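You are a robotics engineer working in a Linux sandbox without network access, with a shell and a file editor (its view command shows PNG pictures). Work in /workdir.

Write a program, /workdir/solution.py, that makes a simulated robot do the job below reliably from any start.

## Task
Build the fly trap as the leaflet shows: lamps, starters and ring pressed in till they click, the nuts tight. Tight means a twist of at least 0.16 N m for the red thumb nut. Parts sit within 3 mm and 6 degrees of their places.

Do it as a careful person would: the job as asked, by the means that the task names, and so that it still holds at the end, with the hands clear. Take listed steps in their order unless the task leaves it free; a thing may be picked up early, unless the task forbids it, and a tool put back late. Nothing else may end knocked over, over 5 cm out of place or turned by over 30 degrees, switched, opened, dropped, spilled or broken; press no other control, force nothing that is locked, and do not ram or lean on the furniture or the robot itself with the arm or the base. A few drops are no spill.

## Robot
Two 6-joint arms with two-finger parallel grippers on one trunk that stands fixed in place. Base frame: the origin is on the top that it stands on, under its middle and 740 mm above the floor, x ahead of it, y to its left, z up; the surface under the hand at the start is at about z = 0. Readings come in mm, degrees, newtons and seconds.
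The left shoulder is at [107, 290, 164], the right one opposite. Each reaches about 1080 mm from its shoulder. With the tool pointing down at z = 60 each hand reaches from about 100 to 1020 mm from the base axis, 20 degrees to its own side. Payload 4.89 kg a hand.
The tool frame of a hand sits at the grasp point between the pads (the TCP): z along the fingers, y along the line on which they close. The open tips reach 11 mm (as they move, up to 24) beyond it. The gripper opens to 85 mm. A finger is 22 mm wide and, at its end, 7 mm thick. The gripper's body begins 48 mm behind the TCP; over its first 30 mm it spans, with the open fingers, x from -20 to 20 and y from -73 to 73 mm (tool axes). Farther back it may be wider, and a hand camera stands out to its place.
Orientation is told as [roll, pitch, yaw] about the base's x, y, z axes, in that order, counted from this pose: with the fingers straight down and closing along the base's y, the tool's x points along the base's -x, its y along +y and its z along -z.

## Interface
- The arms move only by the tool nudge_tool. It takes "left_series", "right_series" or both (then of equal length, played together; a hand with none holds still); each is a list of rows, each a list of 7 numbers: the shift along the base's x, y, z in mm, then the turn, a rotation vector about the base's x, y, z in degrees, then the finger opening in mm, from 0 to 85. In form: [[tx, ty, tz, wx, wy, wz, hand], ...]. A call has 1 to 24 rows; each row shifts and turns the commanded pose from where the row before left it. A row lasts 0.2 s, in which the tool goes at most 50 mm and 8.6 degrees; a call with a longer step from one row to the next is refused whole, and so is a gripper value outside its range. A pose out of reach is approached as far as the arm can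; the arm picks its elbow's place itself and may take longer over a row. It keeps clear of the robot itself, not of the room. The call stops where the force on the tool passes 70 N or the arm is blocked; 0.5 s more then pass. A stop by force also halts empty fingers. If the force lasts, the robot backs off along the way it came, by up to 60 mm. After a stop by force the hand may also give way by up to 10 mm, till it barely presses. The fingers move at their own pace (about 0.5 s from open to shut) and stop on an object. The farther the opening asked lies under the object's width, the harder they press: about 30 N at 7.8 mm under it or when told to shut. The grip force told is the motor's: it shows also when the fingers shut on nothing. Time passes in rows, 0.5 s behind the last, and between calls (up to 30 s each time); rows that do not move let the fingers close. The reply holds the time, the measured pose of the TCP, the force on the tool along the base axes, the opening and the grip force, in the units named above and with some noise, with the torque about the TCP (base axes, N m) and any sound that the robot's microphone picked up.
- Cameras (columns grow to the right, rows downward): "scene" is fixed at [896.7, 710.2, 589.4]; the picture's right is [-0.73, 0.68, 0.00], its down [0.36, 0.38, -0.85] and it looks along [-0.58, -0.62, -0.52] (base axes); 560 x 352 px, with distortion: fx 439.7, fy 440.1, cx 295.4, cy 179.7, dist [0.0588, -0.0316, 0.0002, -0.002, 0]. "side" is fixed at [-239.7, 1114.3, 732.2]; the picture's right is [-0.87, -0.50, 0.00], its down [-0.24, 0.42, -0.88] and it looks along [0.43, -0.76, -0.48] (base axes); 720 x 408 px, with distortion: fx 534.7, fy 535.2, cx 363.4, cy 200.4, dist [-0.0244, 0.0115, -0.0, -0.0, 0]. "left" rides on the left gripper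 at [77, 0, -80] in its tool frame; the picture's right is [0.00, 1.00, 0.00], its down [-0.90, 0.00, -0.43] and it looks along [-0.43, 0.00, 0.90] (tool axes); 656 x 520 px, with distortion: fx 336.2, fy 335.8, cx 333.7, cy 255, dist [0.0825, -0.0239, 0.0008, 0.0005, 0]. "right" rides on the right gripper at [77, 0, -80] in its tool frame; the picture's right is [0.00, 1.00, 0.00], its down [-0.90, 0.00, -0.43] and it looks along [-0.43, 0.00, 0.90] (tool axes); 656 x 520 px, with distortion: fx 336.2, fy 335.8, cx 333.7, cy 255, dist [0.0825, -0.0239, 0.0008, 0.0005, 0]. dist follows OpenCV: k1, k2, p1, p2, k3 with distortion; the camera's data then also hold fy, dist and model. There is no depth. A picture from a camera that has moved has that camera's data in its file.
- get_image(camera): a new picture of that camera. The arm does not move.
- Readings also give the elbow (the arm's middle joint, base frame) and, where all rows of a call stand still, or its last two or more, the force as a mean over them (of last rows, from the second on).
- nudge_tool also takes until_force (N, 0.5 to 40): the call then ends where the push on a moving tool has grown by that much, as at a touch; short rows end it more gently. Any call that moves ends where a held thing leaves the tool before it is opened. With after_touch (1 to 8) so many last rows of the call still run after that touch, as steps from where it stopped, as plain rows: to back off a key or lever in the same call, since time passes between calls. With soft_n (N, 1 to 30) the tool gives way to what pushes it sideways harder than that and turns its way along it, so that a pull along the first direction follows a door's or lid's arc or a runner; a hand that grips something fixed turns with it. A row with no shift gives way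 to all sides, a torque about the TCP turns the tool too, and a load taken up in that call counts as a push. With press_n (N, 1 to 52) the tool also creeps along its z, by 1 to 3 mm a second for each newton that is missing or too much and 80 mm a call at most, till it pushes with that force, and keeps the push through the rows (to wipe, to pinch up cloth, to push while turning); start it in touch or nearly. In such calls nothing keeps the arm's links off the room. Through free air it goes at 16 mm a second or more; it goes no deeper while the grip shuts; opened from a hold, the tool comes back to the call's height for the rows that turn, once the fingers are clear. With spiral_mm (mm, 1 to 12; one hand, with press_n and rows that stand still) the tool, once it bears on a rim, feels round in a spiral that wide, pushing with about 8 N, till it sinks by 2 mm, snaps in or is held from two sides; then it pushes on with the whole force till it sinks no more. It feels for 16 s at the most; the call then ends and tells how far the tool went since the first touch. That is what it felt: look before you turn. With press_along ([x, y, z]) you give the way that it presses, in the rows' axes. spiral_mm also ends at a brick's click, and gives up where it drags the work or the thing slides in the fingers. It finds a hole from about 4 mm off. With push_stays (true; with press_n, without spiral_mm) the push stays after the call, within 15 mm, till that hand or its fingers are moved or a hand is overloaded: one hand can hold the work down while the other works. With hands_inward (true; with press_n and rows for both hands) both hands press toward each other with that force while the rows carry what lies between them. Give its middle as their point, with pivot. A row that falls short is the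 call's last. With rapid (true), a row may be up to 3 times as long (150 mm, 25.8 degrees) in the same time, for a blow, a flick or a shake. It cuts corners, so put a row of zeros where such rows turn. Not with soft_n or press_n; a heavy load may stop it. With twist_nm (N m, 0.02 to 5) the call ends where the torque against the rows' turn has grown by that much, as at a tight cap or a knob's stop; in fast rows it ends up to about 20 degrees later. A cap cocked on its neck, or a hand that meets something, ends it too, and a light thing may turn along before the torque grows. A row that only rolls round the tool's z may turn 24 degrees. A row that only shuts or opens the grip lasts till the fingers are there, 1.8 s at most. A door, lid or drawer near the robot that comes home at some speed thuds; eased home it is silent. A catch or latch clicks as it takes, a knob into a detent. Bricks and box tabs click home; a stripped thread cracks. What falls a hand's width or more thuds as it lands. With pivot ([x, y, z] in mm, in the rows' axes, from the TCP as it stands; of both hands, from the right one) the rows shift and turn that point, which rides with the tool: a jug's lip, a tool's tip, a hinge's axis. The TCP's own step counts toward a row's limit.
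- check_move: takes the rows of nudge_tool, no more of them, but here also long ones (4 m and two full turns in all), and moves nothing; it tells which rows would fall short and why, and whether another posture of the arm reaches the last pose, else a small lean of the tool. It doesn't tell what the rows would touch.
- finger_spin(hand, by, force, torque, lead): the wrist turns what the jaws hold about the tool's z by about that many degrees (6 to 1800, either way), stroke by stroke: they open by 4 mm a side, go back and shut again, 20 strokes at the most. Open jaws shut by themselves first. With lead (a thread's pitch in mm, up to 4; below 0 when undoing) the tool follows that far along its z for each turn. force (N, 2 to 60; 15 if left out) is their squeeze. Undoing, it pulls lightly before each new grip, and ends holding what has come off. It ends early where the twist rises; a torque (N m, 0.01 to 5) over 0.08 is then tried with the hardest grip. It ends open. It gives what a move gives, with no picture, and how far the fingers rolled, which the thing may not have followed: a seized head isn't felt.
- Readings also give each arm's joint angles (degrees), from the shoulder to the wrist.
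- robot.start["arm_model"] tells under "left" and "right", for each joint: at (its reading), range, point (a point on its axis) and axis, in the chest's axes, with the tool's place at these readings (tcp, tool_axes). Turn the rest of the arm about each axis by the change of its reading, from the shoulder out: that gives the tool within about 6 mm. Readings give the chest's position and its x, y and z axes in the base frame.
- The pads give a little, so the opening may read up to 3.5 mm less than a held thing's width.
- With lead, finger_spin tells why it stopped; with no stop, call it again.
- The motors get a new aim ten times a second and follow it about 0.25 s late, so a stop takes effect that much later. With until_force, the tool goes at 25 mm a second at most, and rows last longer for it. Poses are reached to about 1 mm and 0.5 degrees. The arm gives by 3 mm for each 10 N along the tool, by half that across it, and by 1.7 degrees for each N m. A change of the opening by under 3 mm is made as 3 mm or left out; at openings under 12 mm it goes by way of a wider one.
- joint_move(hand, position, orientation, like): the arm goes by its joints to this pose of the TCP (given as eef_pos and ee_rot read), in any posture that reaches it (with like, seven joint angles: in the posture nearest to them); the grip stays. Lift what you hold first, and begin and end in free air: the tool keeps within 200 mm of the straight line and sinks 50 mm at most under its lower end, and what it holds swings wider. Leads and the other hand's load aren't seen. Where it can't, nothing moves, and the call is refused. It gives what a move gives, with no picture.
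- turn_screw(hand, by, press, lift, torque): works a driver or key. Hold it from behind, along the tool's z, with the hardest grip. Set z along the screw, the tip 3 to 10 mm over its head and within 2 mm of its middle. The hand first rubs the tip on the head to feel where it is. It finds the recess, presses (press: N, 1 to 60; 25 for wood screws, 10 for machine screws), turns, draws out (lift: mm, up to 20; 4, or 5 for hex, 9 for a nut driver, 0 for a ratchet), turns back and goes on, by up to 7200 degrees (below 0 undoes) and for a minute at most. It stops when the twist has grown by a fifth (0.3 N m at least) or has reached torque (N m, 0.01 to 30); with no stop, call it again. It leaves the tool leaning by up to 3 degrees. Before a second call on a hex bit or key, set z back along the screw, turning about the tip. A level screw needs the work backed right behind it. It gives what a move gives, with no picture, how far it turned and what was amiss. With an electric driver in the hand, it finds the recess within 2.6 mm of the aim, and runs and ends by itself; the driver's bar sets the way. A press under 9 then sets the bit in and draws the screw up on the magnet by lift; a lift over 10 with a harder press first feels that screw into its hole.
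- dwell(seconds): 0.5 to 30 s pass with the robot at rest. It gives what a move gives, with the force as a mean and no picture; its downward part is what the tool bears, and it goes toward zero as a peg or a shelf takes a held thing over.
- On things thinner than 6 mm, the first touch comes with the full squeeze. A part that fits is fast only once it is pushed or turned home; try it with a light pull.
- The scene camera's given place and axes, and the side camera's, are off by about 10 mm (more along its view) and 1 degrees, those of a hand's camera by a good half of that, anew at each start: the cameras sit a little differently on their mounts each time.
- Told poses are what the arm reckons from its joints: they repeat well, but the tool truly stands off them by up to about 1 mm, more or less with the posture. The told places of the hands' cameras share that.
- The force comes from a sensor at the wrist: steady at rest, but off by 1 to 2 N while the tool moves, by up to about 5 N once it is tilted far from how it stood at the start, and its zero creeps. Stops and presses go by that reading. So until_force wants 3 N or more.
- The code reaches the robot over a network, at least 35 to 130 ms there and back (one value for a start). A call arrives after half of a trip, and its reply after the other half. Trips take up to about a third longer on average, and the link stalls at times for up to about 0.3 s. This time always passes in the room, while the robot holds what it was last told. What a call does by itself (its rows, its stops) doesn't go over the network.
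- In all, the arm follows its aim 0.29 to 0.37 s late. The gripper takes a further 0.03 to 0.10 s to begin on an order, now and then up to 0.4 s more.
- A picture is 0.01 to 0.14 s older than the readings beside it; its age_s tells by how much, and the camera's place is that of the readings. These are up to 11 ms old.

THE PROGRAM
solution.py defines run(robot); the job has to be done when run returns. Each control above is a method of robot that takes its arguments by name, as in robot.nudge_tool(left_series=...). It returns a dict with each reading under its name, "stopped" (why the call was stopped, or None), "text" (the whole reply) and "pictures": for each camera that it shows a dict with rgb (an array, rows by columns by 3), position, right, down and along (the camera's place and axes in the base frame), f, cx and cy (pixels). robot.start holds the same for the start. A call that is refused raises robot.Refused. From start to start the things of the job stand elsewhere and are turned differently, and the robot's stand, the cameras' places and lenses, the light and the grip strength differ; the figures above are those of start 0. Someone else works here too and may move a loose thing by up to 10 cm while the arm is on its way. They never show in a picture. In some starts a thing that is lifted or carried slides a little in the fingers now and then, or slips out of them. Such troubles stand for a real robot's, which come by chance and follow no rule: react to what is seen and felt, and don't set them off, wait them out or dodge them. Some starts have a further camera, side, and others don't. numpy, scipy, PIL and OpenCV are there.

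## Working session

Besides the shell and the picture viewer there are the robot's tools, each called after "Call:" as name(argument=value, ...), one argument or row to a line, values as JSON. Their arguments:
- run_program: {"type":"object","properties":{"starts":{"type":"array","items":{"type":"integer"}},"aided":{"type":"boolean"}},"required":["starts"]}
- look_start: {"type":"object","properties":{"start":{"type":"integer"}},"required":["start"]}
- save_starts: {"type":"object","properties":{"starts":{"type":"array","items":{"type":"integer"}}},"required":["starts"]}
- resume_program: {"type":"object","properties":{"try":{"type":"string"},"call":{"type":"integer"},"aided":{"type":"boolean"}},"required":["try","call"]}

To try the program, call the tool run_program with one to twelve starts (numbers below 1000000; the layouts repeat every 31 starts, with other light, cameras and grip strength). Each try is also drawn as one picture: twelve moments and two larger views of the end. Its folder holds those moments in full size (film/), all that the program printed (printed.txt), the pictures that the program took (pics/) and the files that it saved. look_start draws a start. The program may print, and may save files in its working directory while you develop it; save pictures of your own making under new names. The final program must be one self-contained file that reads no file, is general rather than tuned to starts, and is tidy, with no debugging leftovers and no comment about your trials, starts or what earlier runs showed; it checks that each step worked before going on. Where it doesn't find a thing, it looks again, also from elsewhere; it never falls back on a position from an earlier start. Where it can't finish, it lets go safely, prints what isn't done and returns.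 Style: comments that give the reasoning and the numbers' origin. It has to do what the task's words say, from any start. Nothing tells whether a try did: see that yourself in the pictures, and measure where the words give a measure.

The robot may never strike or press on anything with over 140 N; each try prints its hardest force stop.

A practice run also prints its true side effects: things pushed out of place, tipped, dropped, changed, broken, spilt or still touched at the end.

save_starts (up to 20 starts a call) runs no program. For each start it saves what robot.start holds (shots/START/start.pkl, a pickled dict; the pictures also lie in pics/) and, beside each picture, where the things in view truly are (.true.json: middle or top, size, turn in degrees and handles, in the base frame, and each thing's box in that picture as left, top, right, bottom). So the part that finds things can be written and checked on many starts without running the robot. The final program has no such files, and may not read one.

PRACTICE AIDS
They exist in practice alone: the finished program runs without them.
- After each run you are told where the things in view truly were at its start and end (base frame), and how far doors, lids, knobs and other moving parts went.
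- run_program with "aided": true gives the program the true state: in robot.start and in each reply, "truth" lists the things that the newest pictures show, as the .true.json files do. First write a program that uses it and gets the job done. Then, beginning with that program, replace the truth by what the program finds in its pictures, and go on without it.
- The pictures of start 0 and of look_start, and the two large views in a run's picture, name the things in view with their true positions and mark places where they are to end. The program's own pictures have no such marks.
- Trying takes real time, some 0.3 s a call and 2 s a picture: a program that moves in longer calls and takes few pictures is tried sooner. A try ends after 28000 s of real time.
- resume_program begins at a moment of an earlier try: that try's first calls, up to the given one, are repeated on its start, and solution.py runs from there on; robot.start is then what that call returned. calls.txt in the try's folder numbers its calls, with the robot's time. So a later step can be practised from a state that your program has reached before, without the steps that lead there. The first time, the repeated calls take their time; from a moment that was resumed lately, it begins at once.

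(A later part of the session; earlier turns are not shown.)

```bash
cd /workdir && wc -l src/*.py && cat src/m_clearing.py src/n_job.py
```

```text
   137 src/a_geometry.py
   286 src/b_edges.py
   134 src/c_shapes.py
   119 src/d_body.py
   178 src/e_arms.py
   245 src/f_paths.py
   169 src/g_finding.py
   157 src/h_survey.py
   143 src/i_holds.py
   234 src/j_picking.py
    92 src/k_watching.py
   220 src/l_seating.py
   201 src/m_clearing.py
   185 src/n_job.py
  2500 total
# ----------------------------------------------------------------------------
# Making room, and finding what has strayed
# ----------------------------------------------------------------------------
# What the tray and the fingers on its handle sweep in front of the base.
LANE = Boxes.spanning((-166, -70, -50, 50, 0, 30), (-205, -166, -32, 32, 0, 30))
# The room that the finished trap takes.
TRAP = Boxes.spanning((-72, 72, -112, 112, 0, 180))
# Around the arms' feet and the mast's, where few holds are in reach.
FEET = Boxes.spanning((-100, 190, 290, 550, 0, 50), (-100, 190, -550, -290, 0, 50), (-100, 110, -110, 110, 0, 50))


def loose(shop, kind=None):
    """The things that aren't built in, or those of one kind."""
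    return [thing for thing in shop.things if shop.base not in (thing, thing.support) and kind in (None, thing.kind)]


def spots_near(shop, thing, pose, room, reserved, yaws=(0,), cell=20):
    """Poses on the table around this one, nearest first, where the thing has so much room on all sides."""
    taken = sum((other.boxes() for other in shop.standing([thing])), MAST + reserved)
    columns = np.vstack([arm.posture.balls(0, 1) for arm in shop.arms])
    middle = apply(pose @ inv(thing.pose), thing.middle())
    steps, border = cell * np.arange(-15, 16), 60 + room
    for dx, dy in sorted(itertools.product(steps, steps), key=lambda step: math.hypot(*step)):
        if 60 < middle[0] + dx < TABLE_FAR - border and 80 < middle[1] + dy - shop.wall < TABLE_WIDTH - border:
            for yaw in yaws:
                spot = moved_about(middle, (dx, dy, 0, 0, 0, yaw)) @ pose
                boxes = thing.shape.boxes.at(spot)
                if boxes.gap(taken, room + 1) >= room and boxes.gap_to_balls(columns) >= room:
                    yield spot


def ways_down(shop, arm, thing, spots, grip, opening):
    """(spot, tool poses over it, on it and away) for each of these spots that the hand has room at."""
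    space, hand = shop.space(arm, [thing], other_gives_way=True, top=-5.0), empty_hand(opening)
    for spot in spots:
        tool = spot @ inv(grip)
        way = [shift(z=30) @ tool, tool, backed(tool, STAND_OFF)]
        if all(space.gap(Posture.reaching(arm.sign, pose), hand, 4) > 2 for pose in way):
            yield spot, way


def pick_to_carry(shop, thing, spots):
    return pick(shop, thing, holds_for_carrying,
                lambda arm, hold: any(ways_down(shop, arm, thing, spots, inv(hold.pose), hold.opening)))


def set_down(shop, arm, spots):
    """Sets the held thing down on the first of these spots that the hand can get to."""
    thing = arm.held
    for spot, way in ways_down(shop, arm, thing, spots, arm.grip, arm.hold.opening):
        try:
            shop.travel(arm, way[0], then=way[1:])
        except NoWay:
            continue
        arm.glide(shift(z=18) @ way[1], 8)
        arm.feel(shift(z=-3) @ way[1], 4, 1.5)
        let_go(arm)
        thing.pose, thing.rested, thing.support = spot, spot, None
        return
    raise NoWay(f"there is no spot to set the {thing.kind} down")


def tipped_spots(shop, thing, hold):
    """Spots for an upturned part, turned about the closing line so that the hand comes to lean the other way.
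    A quarter turn lays a round part on its side; 120 degrees take the tray over its far edge and past its balance."""
    leaning = np.cross(Z, (thing.rested @ hold.pose)[:3, 2])
    if norm(leaning) < 0.3:
        return []
    angle = 120 if thing.kind == "tray" else 90
    pose = moved_about(thing.rested[:3, 3], (0, 0, 0, *(angle * unit(leaning)))) @ thing.rested
    pose = shift(z=-thing.shape.boxes.at(pose).corners()[:, 2].min()) @ pose
    return itertools.islice(spots_near(shop, thing, pose, 50, FEET, (0, 60, -60, 120, -120, 180), 45), 0, 300, 5)


def lay_aside(shop, arm):
    """Sets down what the hand holds, as it rested before or else just as it hangs. Tells whether it will stay so."""
    thing, lane = arm.held, LANE.at(shop.base.pose)
    try:
        set_down(shop, arm, [thing.rested] if thing.support else spots_near(shop, thing, thing.rested, 20, lane))
        return True
    except NoWay:
        hanging = shift(z=-thing.boxes().corners()[:, 2].min()) @ thing.pose
        set_down(shop, arm, itertools.islice(spots_near(shop, thing, hanging, 50, lane + FEET), 0, 400, 10))
        return False


def within_grasp(shop, thing, move=np.zeros(3)):
    """Whether a hand could get hold of the thing after this shift."""
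    start, thing.pose = thing.pose, frame(move) @ thing.pose
    possible = any(plan_pick(shop, thing, holds_for_carrying(thing), lambda arm, hold: True))
    thing.pose = start
    return possible


def ways_out(shop, thing, reserved):
    """Straight shifts along the table that bring a thing into the open, best first."""
    others = sum((other.boxes() for other in shop.standing([thing])), MAST)
    others += Boxes.spanning((-900, 1500, -1200, shop.wall, 0, 1500))
    columns, middle = np.vstack([arm.posture.balls(0, 1) for arm in shop.arms]), thing.middle()

    def room(move):
        boxes = thing.boxes().at(frame(move))
        return min(boxes.gap(others, 60), boxes.gap_to_balls(columns) / 2)

    moves = [turn(z=angle)[:3, 0] * length for angle in range(0, 360, 15) for length in (40, 80, 120)]
    moves = [move for move in moves if TABLE_NEAR + 90 < middle[0] + move[0] < TABLE_FAR - 60
             and middle[1] + move[1] < shop.wall + TABLE_WIDTH - 80
             and min(room(part * move) for part in (0.25, 0.5, 0.75, 1)) > min(room(0 * move), 3) - 0.5]
    moves.sort(key=lambda move: norm(move) / 8 - min(room(move), 2 * thing.boxes().at(frame(move)).gap(reserved)))
    return [move for move in moves if within_grasp(shop, thing, move)] or moves


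def behind(thing, along):
    """Tool poses with the shut fingers, which are 14 mm thick, low on the table and 4 mm behind the thing."""
    middle = thing.middle() * [1, 1, 0] + 7 * Z
    spot = middle + along * (((thing.boxes().corners() - middle) @ along).min() - 18)
    return [hold.pose for hold in holds_around(spot, Z, along, 0, 9, LEANS, plays=[0], room=7)]


def on_top(thing, along):
    """Tool poses with the shut fingertips on the thing."""
    spot = np.r_[thing.middle()[:2], thing.boxes().corners()[:, 2].max()]
    return [hold.pose for lean, angle in itertools.product(LEANS[:5], (0, 90, 45, -45))
            for hold in holds_around(spot, Z, apply(turn(z=angle), along), 0, 0, [lean], plays=[0])]


def slide_out(shop, thing, reserved):
    """Slides a thing that leaves the fingers no room into the open. They push it from behind, or where they don't
    fit there, press on it and draw it along."""
    spaces = {arm: shop.space(arm, [thing], other_gives_way=True, top=-5.0) for arm in shop.arms}
    arms = sorted(shop.arms, key=lambda arm: -arm.sign * thing.middle()[1])
    for contacts, move, arm in itertools.product((behind, on_top), ways_out(shop, thing, reserved), arms):
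        for start in contacts(thing, unit(move)):
            end = frame(move + 8 * unit(move)) @ start
            way = [start, frame(move / 2) @ start, end, backed(end, STAND_OFF), backed(start, STAND_OFF)]
            if all(foot_room(pose, 0) > 92 and spaces[arm].gap(Posture.reaching(arm.sign, pose), empty_hand(0), 4) > 2
                   for pose in way):
                arm.asked = 0.0
                try:
                    shop.travel(arm, way[-1], then=way[:-1])
                except NoWay:
                    break
                arm.glide(backed(start, 20))
                if contacts is on_top:
                    arm.feel(shift(z=-8) @ start, 4, 1.5)
                    arm.follow([[arm.aim, frame(move) @ arm.aim]], 4, press_n=5, press_along=[0, 0, -1])
                elif not arm.feel(start, 6, 4):
                    arm.feel(end, 8, 4)
                shop.moved(thing, frame((arm.tool - start)[:3, 3] * [1, 1, 0]))
                arm.glide(frame(-5 * unit(move)) @ backed(arm.tool, STAND_OFF), 10)
                return
    raise NoWay(f"the {thing.kind} can't be got out from where it lies")


def move_aside(shop, thing, reserved, will_do=lambda: True):
    """Brings a thing to a free spot outside what is reserved, such that `will_do` holds with it lying there."""
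    def does(spot):
        thing.pose = spot
        return will_do()

    start, yaws = thing.pose, (0,) if thing.kind == "block" else (0, 60, -60, 120, -120, 180)
    roomy = list(itertools.islice(spots_near(shop, thing, start, 35, reserved + FEET, yaws, 45), 1, 600, 5))
    spots = list(itertools.islice(filter(does, roomy), 18)) or roomy
    thing.pose = start
    try:
        arm = pick_to_carry(shop, thing, spots)
    except NoWay:
        slide_out(shop, thing, reserved)
        find_again(shop, thing)
        return
    set_down(shop, arm, itertools.chain(spots, roomy, spots_near(shop, thing, start, 20, reserved)))


def relocate(shop, thing, shots, area):
    """Finds a thing anew in these shots, and moves its load along; tells whether it turned up somewhere else."""
    known = [other for other in shop.things if thing not in (other, other.support)]
    for found in find(thing.kind, 1, shots, known, area):
        alike = [found.pose] + [found.pose @ turn(z=180)] * thing.kind.endswith("board")
        pose = min(alike, key=lambda pose: effort(pose, thing.pose))
        if effort(pose, thing.pose) > 4:
            shop.moved(thing, pose @ inv(thing.pose))
            thing.support = None
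            return True
    return False


def find_again(shop, thing):
    """Looks for a thing that has moved: first around where it was last known, then all over the table.
    It may have dropped back to where it was picked up, or have gone along with its rack."""
    x, y = thing.middle()[:2]
    nearby = (close_look(shop, [(x, y, 60)], [azimuth, azimuth + 45, azimuth - 45], (10, 25), (380, 460),
                         [thing, thing.support, *shop.load_of(thing.support or thing)])
              for azimuth in np.roll((0, 90, -90), shop.setbacks - 1))
    shots, thing.pose = [], thing.rested
    for shot in filter(None, itertools.chain(nearby, (view(shop, arm, eye) for arm, eye in lookouts(shop)))):
        shots.append(shot)
        area = (x - 200, x + 200, y - 200, y + 200) if len(shots) < 3 else shop.table()
        if (any(relocate(shop, sought, shots, area) for sought in (thing.support, thing) if sought)
                or look_again(shop, thing, shot, 0.7)):
            return
    raise Lost(f"the {thing.kind} is nowhere to be seen")
# ----------------------------------------------------------------------------
# The job
# ----------------------------------------------------------------------------
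TRIES = 12


def label_up(shop, starter):
    """A starter's outline is the same either way up; its top end is the one with the white print."""
    for end, outward in ((36, 1), (0, -1)):
        facing = heading(-outward * starter.pose[:3, 2])
        spots = np.vstack([circle(radius, end, count=round(10 * radius)) for radius in np.arange(0.5, 8, 0.5)])
        shot = close_look(shop, apply(starter.pose, spots[::40]), [facing, facing + 25, facing - 25], (50, 40, 30),
                          (190, 240, 300), [starter])
        if shot:
            if not look_again(shop, starter, shot):
                raise Gone(starter, "is not where it was")
            colours = shot.colours(shot.project(apply(starter.pose, spots))[None])[0]
            # Red over green is about 0.4 on the bare green, and 0.75 on the print.
            paleness = colours[:, 0] / np.maximum(colours[:, 1], 0.02)
            if (np.percentile(paleness, 97) - np.median(paleness) > 0.12) != (end > 0):
                starter.pose = starter.rested = starter.pose @ shift(z=36) @ turn(y=180)
            return
    raise NoWay("neither end of the starter can be seen")


def how_to_take(shop, thing, seat):
    """The holds and the test that picking needs: a standing part goes straight in, a lying one changes hands,
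    and one on its head is tipped over first."""
    if is_upright(thing):
        return (lambda part: holds_from_above(part.kind),
                lambda arm, hold: ways_in(shop, arm, thing, seat, inv(hold.pose), hold.opening))

    def can_be_tipped(arm, hold):
        return any(ways_down(shop, arm, thing, tipped_spots(shop, thing, hold), inv(hold.pose), hold.opening))

    def can_be_passed(arm, hold):
        plan = plan_handover(shop, arm, thing, inv(hold.pose), hold.width)
        return plan and ways_in(shop, arm.other, thing, seat, inv(plan[1].pose), plan[1].opening)

    return (holds_for_carrying, can_be_tipped) if is_upturned(thing.pose) else (holds_for_passing, can_be_passed)


def take(shop, seat):
    """Picks up a part for this seat and returns the arm. If none can be taken as it lies, one is moved first."""
    parts = sorted(loose(shop, seat.kind), key=lambda part: len(part.tried) // 2)
    if not parts:    # the search for it starts at the base, which hides most
        shop.things.append(Thing(seat.kind, shop.base.pose))
        raise Gone(shop.things[-1], "has not been seen yet")
    for thing in parts:
        try:
            if thing.kind == "starter":
                label_up(shop, thing)
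            return pick(shop, thing, *how_to_take(shop, thing, seat))
        except NoWay:
            continue

    def can_be_taken():
        holds_for, suits = how_to_take(shop, parts[0], seat)
        easy = [hold for hold in holds_for(parts[0]) if hold.cost < 1.5 or is_upturned(parts[0].pose)]
        return any(plan_pick(shop, parts[0], easy, suits))

    move_aside(shop, parts[0], LANE.at(shop.base.pose), can_be_taken)
    raise Trouble(f"the {seat.kind} had to be moved first")


def make_room(shop):
    """Moves what lies in the tray's way, and the last parts where the finished trap would shut them in."""
    lane, trap = LANE.at(shop.base.pose), TRAP.at(shop.base.pose)
    for thing in loose(shop):
        shop.unseen = trap
        shut_in = thing.kind in ("nut", "ring") and thing.boxes().gap(trap) < 40 and not within_grasp(shop, thing)
        shop.unseen = Boxes()
        if shut_in or (thing.kind in ("lamp", "starter", "nut", "ring", "block") and thing.boxes().gap(lane) < 1):
            move_aside(shop, thing, lane + trap.grown(20))


def holder(shop):
    return next((arm for arm in shop.arms if arm.held), None)


def can_go_in(shop, arm, seat):
    """Whether to go on with the part as it is held. One from a rack wouldn't stand on the table anyway;
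    the others get a fresh grip when half of the tries are spent."""
    if arm.held.kind != seat.kind or not arm.hold.for_fitting:
        return False
    return bool(arm.held.support or (shop.setbacks != TRIES // 2
                                     and ways_in(shop, arm, arm.held, seat, arm.grip, arm.hold.opening)))


def build_in(shop, seat):
    """Takes the step up from whatever state an earlier try left."""
    arm = holder(shop)
    if arm and not can_go_in(shop, arm, seat):
        thing = arm.held
        if not lay_aside(shop, arm):
            raise Gone(thing, "may have toppled")
        arm = None
    if not arm:
        if seat.kind == "tray":
            make_room(shop)
        arm = take(shop, seat)
    if is_upturned(arm.held.rested):
        thing = arm.held
        set_down(shop, arm, tipped_spots(shop, thing, arm.hold))
        raise Gone(thing, "lay on its head and has been tipped over")
    if not arm.hold.for_fitting:
        arm = hand_over(shop, arm)
    put_in(shop, arm, seat)


def put_back(shop, block, home):
    """The wooden block is no part of the trap, so it ends where it stood, or as near as the tray's handle lets it."""
    arm = holder(shop)
    if not arm and norm(block.pose[:2, 3] - home[:2, 3]) < 30:
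        return
    alike = [home @ turn(z=angle) for angle in range(0, 360, 90)]
    home = min(alike, key=lambda pose: norm(rotation_between(pose, block.pose)))
    spots = list(itertools.islice(spots_near(shop, block, home, 4, Boxes(), cell=5), 60))
    set_down(shop, arm or pick_to_carry(shop, block, spots[:20]), spots)


def draw_back(shop, arm, seat):
    """After a trouble: out of the seat and off whatever the hand is close to, gently, so that it can travel again."""
    if arm.held and arm.held.kind == seat.kind:
        out = still_out(shop, arm, seat)
        line = apply(shop.base.pose, seat.pose[:3, 3] + out * seat.away)
        if out < seat.entry + 12 and norm(arm.held.pose[:3, 3] - line) < 15:
            arm.feel(frame(shop.base.pose[:3, :3] @ seat.away * (seat.entry + 15 - out)) @ arm.aim, 6, 4)
    for _ in range(3):
        space, body = shop.space(arm), arm.travelling_body()
        if space.gap(arm.posture, body) > 3:
            return
        ways = [backed(arm.tool, 25), shift(z=25) @ arm.tool, shift(y=25) @ arm.tool]    # the last leads off the wall
        arm.feel(max(ways, key=lambda way: space.gap(Posture.reaching(arm.sign, way), body)), 10, 4)


def insist(shop, seat, step, *arguments):
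    """Runs a step until it works. After a trouble the hands draw back, and what has strayed is looked for."""
    strayed = None
    for shop.setbacks in range(TRIES + 1):
        try:
            for arm in shop.arms * bool(shop.setbacks):
                draw_back(shop, arm, seat)
            if shop.setbacks == TRIES:
                break
            if strayed:
                find_again(shop, strayed)
                strayed = None
            return step(shop, *arguments)
        except Trouble as trouble:
            print(f"{seat.kind}: {trouble}")
            strayed = trouble.thing if isinstance(trouble, Gone) else strayed
    raise Lost(f"the {seat.kind} did not go in within {TRIES} tries")


def clear_hands(shop):
    """Sets down what a hand still holds and lifts both arms out of the way."""
    for arm in shop.arms:
        try:
            if arm.held:
                lay_aside(shop, arm)
            shop.park(arm)
        except Trouble as trouble:
            print(f"the {arm.name} hand could not be cleared: {trouble}")


def run(robot):
    shop, done = Workshop(robot), 0
    try:
        try:
            survey(shop)
        except Trouble as trouble:    # something may have been moved meanwhile
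            print(f"survey: {trouble}")
            survey(shop)
        homes = [(block, block.pose) for block in loose(shop, "block")]
        for seat in SEATS:
            insist(shop, seat, build_in, seat)
            done += 1
            for block, home in homes * (seat.kind == "tray"):
                insist(shop, seat, put_back, block, home)
        print("The fly trap is built.")
    except (Trouble, Lost) as trouble:
        print(f"Stopped: {trouble}. Not done: {', '.join(seat.kind for seat in SEATS[done:])}.")
    finally:
        clear_hands(shop)
```

```bash
cd /workdir && cat src/k_watching.py src/l_seating.py
```

```text
# ----------------------------------------------------------------------------
# Lining a held part up with its place. A hand's own camera judges depth poorly, so the idle arm looks on from
# the side. Each camera sees the part and the trap in one picture, which cancels the arms' own errors.
# ----------------------------------------------------------------------------
def post_watcher(shop, arm, points, tools):
    """Brings the idle arm to where it sees these points from the side, clear of the working arm at all these
    tool poses; tells whether it got there. The best view is along the fingers' closing line, across the way
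    in which a part can slide, but a nut would be hidden behind a finger from there. The black ring only shows
    from high up, against the roof. After a setback, another side gets its turn."""
    watcher, target = arm.other, np.mean(points, axis=0)
    along = heading(arm.tool[:3, 1])
    best_aside = (65 if arm.held.kind == "nut" else 0) + (0, 0, 30, 50)[shop.setbacks % 4]
    tilts = (45, 35) if arm.held.kind == "ring" else (65, 55, 45, 35)
    postures = [Posture.reaching(arm.sign, tool) for tool in tools]
    spaces = [Space(shop.boxes(), posture, arm.body(arm.hold.opening)) for posture in postures if posture]
    blinds = shop.blinds([arm.held]).grown(-0.5) + empty_hand(arm.opening).at(arm.tool) + arm.posture.boxes()
    options = []
    for azimuth, tilt, distance in itertools.product(range(0, 360, 15), tilts, (230, 280, 340, 420)):
        eye = eye_on(target, azimuth, tilt, distance)
        hidden = blinds.hide(eye[:3, 3], points).any(0).mean()
        aside = abs(wrap(azimuth - along, 180))
        cost = 8 * hidden + ((aside - best_aside) / 35) ** 2 + (65 - tilt) / 20 + distance / 70
        options += [(cost + dip / 60, len(options), eye @ turn(x=dip)) for dip in (0, 18)]
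    tries = 0
    for _, _, eye in sorted(options, key=lambda option: option[:2]):
        posture = Posture.reaching(watcher.sign, watcher.tool_for_eye(eye))
        if all(space.gap(posture, empty_hand(85), 18) > TRAVEL_GAP for space in spaces):
            watcher.asked = 85.0
            if shop.go(watcher, posture):
                return True
            tries += 1
            if tries > 4:
                break
    return False


def fit_trap(shop, shot, reach=4.0):
    """The trap's pose as this shot has it. Posts and roof, once built in, help to tie the base down."""
    marks = [shop.base] + [thing for thing in shop.load_of(shop.base) if thing.kind in ("post", "roof")]
    pivot, seen = shop.base.middle(), inv(shot.eye)
    jobs = [(shot, mark.shape, lambda v, pose=mark.pose: seen @ moved_about(pivot, v) @ pose,
             (shot.robot.grown(1.5) + shop.blinds([mark]).grown(-0.3)).at(seen)) for mark in marks]
    sweep = {0: (reach, reach / 8), 1: (reach, reach / 8), 5: (reach / 4, reach / 16)}
    fit = Fit(jobs, (reach, reach, 1.0, 0.2, 0.2, reach / 4), sweep)
    fit.moved = moved_about(pivot, fit.values)
    return fit


def place_trap(shop, shot):
    """The trap stands loose and shifts a little under the work, so each look corrects its pose."""
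    fit = fit_trap(shop, shot)
    if fit.share > 0.5 and fit.count > 40:
        shop.moved(shop.base, fit.moved)
    return fit


def link_by_load(shop, arm, own, watcher):
    """The roof hides the trap from its own hand's camera. Then the part ties the watcher's shot to that hand,
    and the watcher alone places the trap."""
    measure_grip(shop, arm, [own])
    seen = Thing(arm.held.kind, arm.held.pose)
    if fit_resting(seen, [watcher], shop.blinds([arm.held]), 3, 0, (2, 2, 2, 0.1, 0.1, 0.2)).share > 0.6:
        watcher.eye = arm.held.pose @ inv(seen.pose) @ watcher.eye
        place_trap(shop, watcher)


def sight(shop, arm, watched):
    """Shots from the working hand and the watcher, brought into one frame by what both show of the trap."""
    shots = [arm.look()] + ([arm.other.look()] if watched else [])
    fits = [place_trap(shop, shots[0])]
    for shot in shots[1:]:
        if arm.held and fits[0].count <= 40:
            link_by_load(shop, arm, *shots)
        fits.append(fit_trap(shop, shot))
        if fits[-1].share > 0.5:
            shot.eye = inv(fits[-1].moved) @ shot.eye
    if max((fit.share for fit in fits if fit.count > 100), default=1.0) < 0.35:
        raise Gone(shop.base, "is not where it was")
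    return shots


def line_up(shop, arm, place, watched):
    """Measures the part in the hand and moves it to `place` on the base, until a look finds little to correct.
    The ring is measured from afar only: close up, its black plug merges with the black hole."""
    for _ in range(4):
        measure_grip(shop, arm, sight(shop, arm, watched))
        goal = shop.base.pose @ place @ inv(arm.grip)
        off = effort(arm.tool, goal)
        if arm.feel(goal, 7, 5):
            raise Trouble(f"the {arm.held.kind} met something on its way in")
        if off < 7 or arm.held.kind == "ring":
            return
# ----------------------------------------------------------------------------
# Putting a part in its place
# ----------------------------------------------------------------------------
POST_FOOT = DECK - 4
ROOF_LEVEL = POST_FOOT + 112
PITCH = 1.0     # mm, of the M6 rods
PROUD = 4.5     # mm: the touch tells that a part is home; a look from afar, which errs by 2 mm, backs that up
TIGHT = 0.2     # N m: the 0.16 asked for, plus what the wrist's reading may be off


class Seat:
    """A part's place in the base's frame. It comes in against `away`, first meets the trap `entry` mm out,
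    and slides freely until it `bears` that far out: on its seat, on a catch or on the thread."""

    def __init__(self, kind, pose, entry, away=Z, clicks=False):
        self.kind, self.pose, self.entry, self.away, self.clicks = kind, pose, entry, away, clicks
        self.bears = 7.0 if kind == "nut" else 1.4 if clicks else 0.1

    def out(self, distance):
        """The shift from the place to this far out. The tray rides in the middle of its 3 mm of headroom."""
        return frame(self.away * distance + Z * (1.5 if self.kind == "tray" else 0))


# In the leaflet's order.
SEATS = ([Seat("tray", shift(-29.5, 0, 6), 80.5, away=-X)]
         + [Seat("lamp", shift(SOCKET_X, y, DECK - 10), 10, clicks=True) for y in (LAMP_Y, -LAMP_Y)]
         + [Seat("starter", shift(SOCKET_X, y, DECK - 8), 8, clicks=True) for y in (STARTER_Y, -STARTER_Y)]
         + [Seat("card", shift(SLOT_X, 0, DECK - 12), 12)]
         + [Seat("post", shift(x, y, POST_FOOT), ROD_TOP - POST_FOOT) for x, y in RODS]
         + [Seat("wide grille", shift(x, 0, DECK), ROOF_LEVEL - DECK) for x in (53, -53)]
         + [Seat("narrow grille", shift(0, y, DECK) @ turn(z=90), ROOF_LEVEL - DECK) for y in (93, -93)]
         + [Seat("roof", shift(z=ROOF_LEVEL), ROD_TOP - ROOF_LEVEL)]
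         + [Seat("nut", shift(x, y, ROOF_LEVEL + 4), ROD_TOP - ROOF_LEVEL - 4) for x, y in RODS]
         + [Seat("ring", shift(z=ROOF_LEVEL + 24 - 13.8), 13.8, clicks=True)])


def ways_in(shop, arm, thing, seat, grip, opening):
    """The seat's pose in each of its alike turns that this grip can bring the part to, best first."""
    space, blinds = shop.space(arm, [thing], other_gives_way=True), shop.blinds([thing])
    ways = []
    for place in (seat.pose @ alike for alike in turned_alike(seat.kind)):
        poses = [shop.base.pose @ seat.out(out) @ place for out in np.linspace(0, seat.entry + SLIP + 10, 6)]
        tools = [pose @ inv(grip) for pose in poses]
        gap = space.least_gap(arm.sign, tools, empty_hand(opening), 4)
        if gap > 1:
            hidden = blinds.hide((tools[-2] @ MOUNT)[:3, 3], thing.shape.boxes.at(poses[-2]).corners()).any(0).mean()
            roll = abs(Posture.reaching(arm.sign, tools[0]).joints[5])
            ways.append((3 * hidden + roll / 100 - gap / 2, len(ways), place))
    return [place for _, _, place in sorted(ways)]


def hover(shop, arm, seat):
    """Carries the part to outside its place; returns that place and whether the other arm watches."""
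    thing = arm.held
    places = ways_in(shop, arm, thing, seat, arm.grip, arm.hold.opening)
    if not places:
        raise NoWay(f"the {thing.kind} can't be put in as it is held")
    place = places[0]

    def tool_at(out, lift=0.0):
        return shop.base.pose @ shift(z=lift) @ seat.out(out) @ place @ inv(arm.grip)

    # The first stop is far enough out for a part that has slid in the fingers on the way.
    far = (seat.entry + 10, SLIP + 10) if thing.kind == "tray" else (seat.entry + SLIP + 10, 0)
    shop.travel(arm, tool_at(*far), then=[tool_at(0)])
    near = shop.base.pose @ seat.out(seat.entry + 4) @ place
    tools = [arm.tool, tool_at(seat.entry), tool_at(0)]
    return place, post_watcher(shop, arm, thing.shape.boxes.at(near).corners(), tools)


def still_out(shop, arm, seat):
    """How far the held part has yet to go."""
    return (apply(inv(shop.base.pose), arm.held.pose[:3, 3]) - seat.pose[:3, 3]) @ seat.away


def advance(shop, arm, seat, to, force, pace):
    """Goes straight on from where the tool is until the part is `to` mm out; tells whether it met something."""
    way = shop.base.pose[:3, :3] @ seat.away * (to - still_out(shop, arm, seat))
    return still_out(shop, arm, seat) > to + 0.3 and arm.feel(frame(way) @ arm.aim, force, pace)


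def tap_offsets(seat, count):
    """Sideways offsets that wind outward from nothing like a sunflower's seeds, to 2 mm at the 25th.
    A panel is tried across its slot with each end on its own; the roof is also turned a little."""
    a, b = 0.4 * math.sqrt(count) * np.array([math.cos(2.4 * count), math.sin(2.4 * count)])
    third = 0.25 * math.sqrt(count) * math.sin(1.7 * count)
    reach = norm(SHAPES[seat.kind].boxes.halves[0, :2])
    if seat.kind == "tray":
        return shift(0, a, third / 2)
    if seat.kind == "card" or seat.kind.endswith("grille"):
        return shift(a, third) @ turn(z=math.degrees(0.7 * b / reach))
    return shift(a, b) @ turn(z=math.degrees(third / max(reach, 40)))


def slide_home(shop, arm, seat, place):
    """Slides the part in until it bears. Where it catches before that, it is lifted and tapped down a little to
    one side. Taps of under 4 N neither push the light trap about much nor turn a panel in the fingers."""
    middle, aside, deepest, misses = seat.pose, seat.pose, math.inf, 0
    while misses < 14:
        inside, free = still_out(shop, arm, seat) < seat.entry - 1.2, arm.force
        force = 3.5 + (min(misses, 3) + 6 * seat.clicks) * inside
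        # A stop comes 0.3 s late, so the tool creeps wherever it may meet something.
        stages = [(seat.entry - 6, force, 0.7), (seat.bears + 7, force + 2, 4), (seat.bears - 5, force + 2, 1)]
        for to, limit, pace in stages if seat.entry > 16 else [(seat.bears - 5, force, 0.7)]:
            if advance(shop, arm, seat, to, limit, pace):
                break
        caught = still_out(shop, arm, seat)
        # A plug that is half in can only be resting on its catch.
        if caught < (seat.entry / 2 if seat.clicks else seat.bears + 1.4):
            return
        if caught < deepest - 2:
            middle, deepest, misses = aside, caught, 0
        # A chamfer pushes the part toward the hole; under 1.5 N that is lost in the sensor's noise.
        push = shop.base.pose[:3, :3].T @ (arm.force - free)
        push -= seat.away * (push @ seat.away)
        if norm(push) > 1.5:
            middle = aside = frame(0.5 * unit(push)) @ aside
        else:
            aside = middle @ tap_offsets(seat, misses)
        misses += 1
        arm.glide(shop.base.pose @ seat.out(caught + 1.5) @ aside @ inv(seat.pose) @ place @ inv(arm.grip), 4)
    raise Trouble(f"the {seat.kind} does not go in")


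def press_home(shop, arm, seat):
    """Tells whether the catch snapped, which takes 14 to 20 N. The arm gives by 1 mm for each 3 N, so it aims
    well past the place."""
    for force in (24, 32, 40):
        if "snap" not in arm.sounds:
            advance(shop, arm, seat, -4 - force / 2.5, force, 1)
    return "snap" in arm.sounds


def let_go(arm, back=50.0):
    arm.held = None
    arm.open_to(arm.hold.opening)
    arm.glide(backed(arm.tool, back), 10)


def take_again(shop, arm, thing):
    """Grips a part that stands in its seat, squarely from above."""
    hold = min(holds_from_above(thing.kind), key=lambda hold: 200 * hold.cost + effort(arm.tool, hold.tool(thing)))
    arm.asked = hold.opening
    shop.travel(arm, hold.tool(thing, 45))
    grasp(arm, thing, hold)


def tighten(shop, arm):
    """Spins a nut that sits on its rod down the six turns to the roof. Tells whether it is tight: the wrist has met
    the twist, and another try from a fresh grip has gained nothing."""
    nut = arm.held
    if angle_between(arm.tool[:3, 2], -Z) > 3:    # the wrist only spins about its own axis
        let_go(arm)
        nut.pose = frame(nut.pose[:3, 3]) @ turn(z=heading(arm.tool[:3, 1]))
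        take_again(shop, arm, nut)
    arm.held = None
    for _ in range(6):
        reply = arm.call("finger_spin", hand=arm.name, by=1800, lead=PITCH, force=15, torque=TIGHT)
        arm.aim, why = arm.tool, reply["stopped"] or ""
        if why and "twist" not in why:
            return False
        if why and reply["fingers rolled"] < 20:
            # A last pull for a margin; on the smooth nut the pads slip at little more than this.
            arm.call("finger_spin", hand=arm.name, by=30, lead=PITCH, force=30, torque=1.5 * TIGHT)
            arm.aim = arm.tool
            return True
    return False


def look_at_seat(shop, arm, thing, seat, place, watched):
    """How far out of its place the part stands, now that the hand has left it. In doubt, other sides are tried."""
    def further_looks():
        corners = thing.shape.boxes.at(place).corners()
        outer_end = apply(shop.base.pose, corners[np.argsort(corners @ seat.away)[-4:]].mean(0))
        for azimuth in (30, -120, 150, -60):
            shot = close_look(shop, [outer_end], [azimuth, azimuth + 30], (35, 20), (280, 350), [thing])
            if shot:
                place_trap(shop, shot)
                yield [shot]

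    # The card leans in its slot by up to 3 degrees.
    stances = [frame(seat.away * out) @ place for out in (0, 4, 8)]
    stances += [place @ turn(y=lean) for lean in (2.5, -2.5) if seat.kind == "card"]
    for shots in itertools.chain([sight(shop, arm, watched)], further_looks()):
        best, best_share = None, 0.45
        for stance in stances:
            thing.pose = shop.base.pose @ stance
            fit = fit_resting(thing, shots, shop.blinds([thing]).grown(-0.3), sigma=(2, 2, 2, 1.5, 1.5, 3))
            off = step_between(place, inv(shop.base.pose) @ thing.pose)
            in_line = norm(np.cross(off[:3], seat.away)) < 3 and norm(off[3:]) < 6    # as the task has it
            if in_line and fit.share > best_share and fit.count >= 12:
                best, best_share = off[:3] @ seat.away, fit.share + 0.1
        thing.pose = shop.base.pose @ frame(seat.away * (best or 0.0)) @ place
        if best is not None:
            return best
    raise Gone(thing, "does not sit in its place")


def put_in(shop, arm, seat):
    """Brings the held part home, lets go and checks it. One that still stands proud is gripped again."""
    thing = arm.held
    place, watched = hover(shop, arm, seat)
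    arm.sounds = ""
    for attempt in range(3):
        try:
            if attempt:
                take_again(shop, arm, thing)
            else:
                line_up(shop, arm, seat.out(seat.entry + (10 if thing.kind == "tray" else 4)) @ place, watched)
            slide_home(shop, arm, seat, place)
            fast = tighten(shop, arm) if seat.kind == "nut" else not seat.clicks or press_home(shop, arm, seat)
        except Gone as gone:
            if gone.thing is not thing:
                raise
            fast = False    # it slipped, and may well have dropped into its place
        let_go(arm)
        if look_at_seat(shop, arm, thing, seat, place, watched and not attempt) < PROUD and fast:
            thing.pose, thing.support = shop.base.pose @ place, shop.base
            return
    raise Lost(f"the {seat.kind} does not go home")
```

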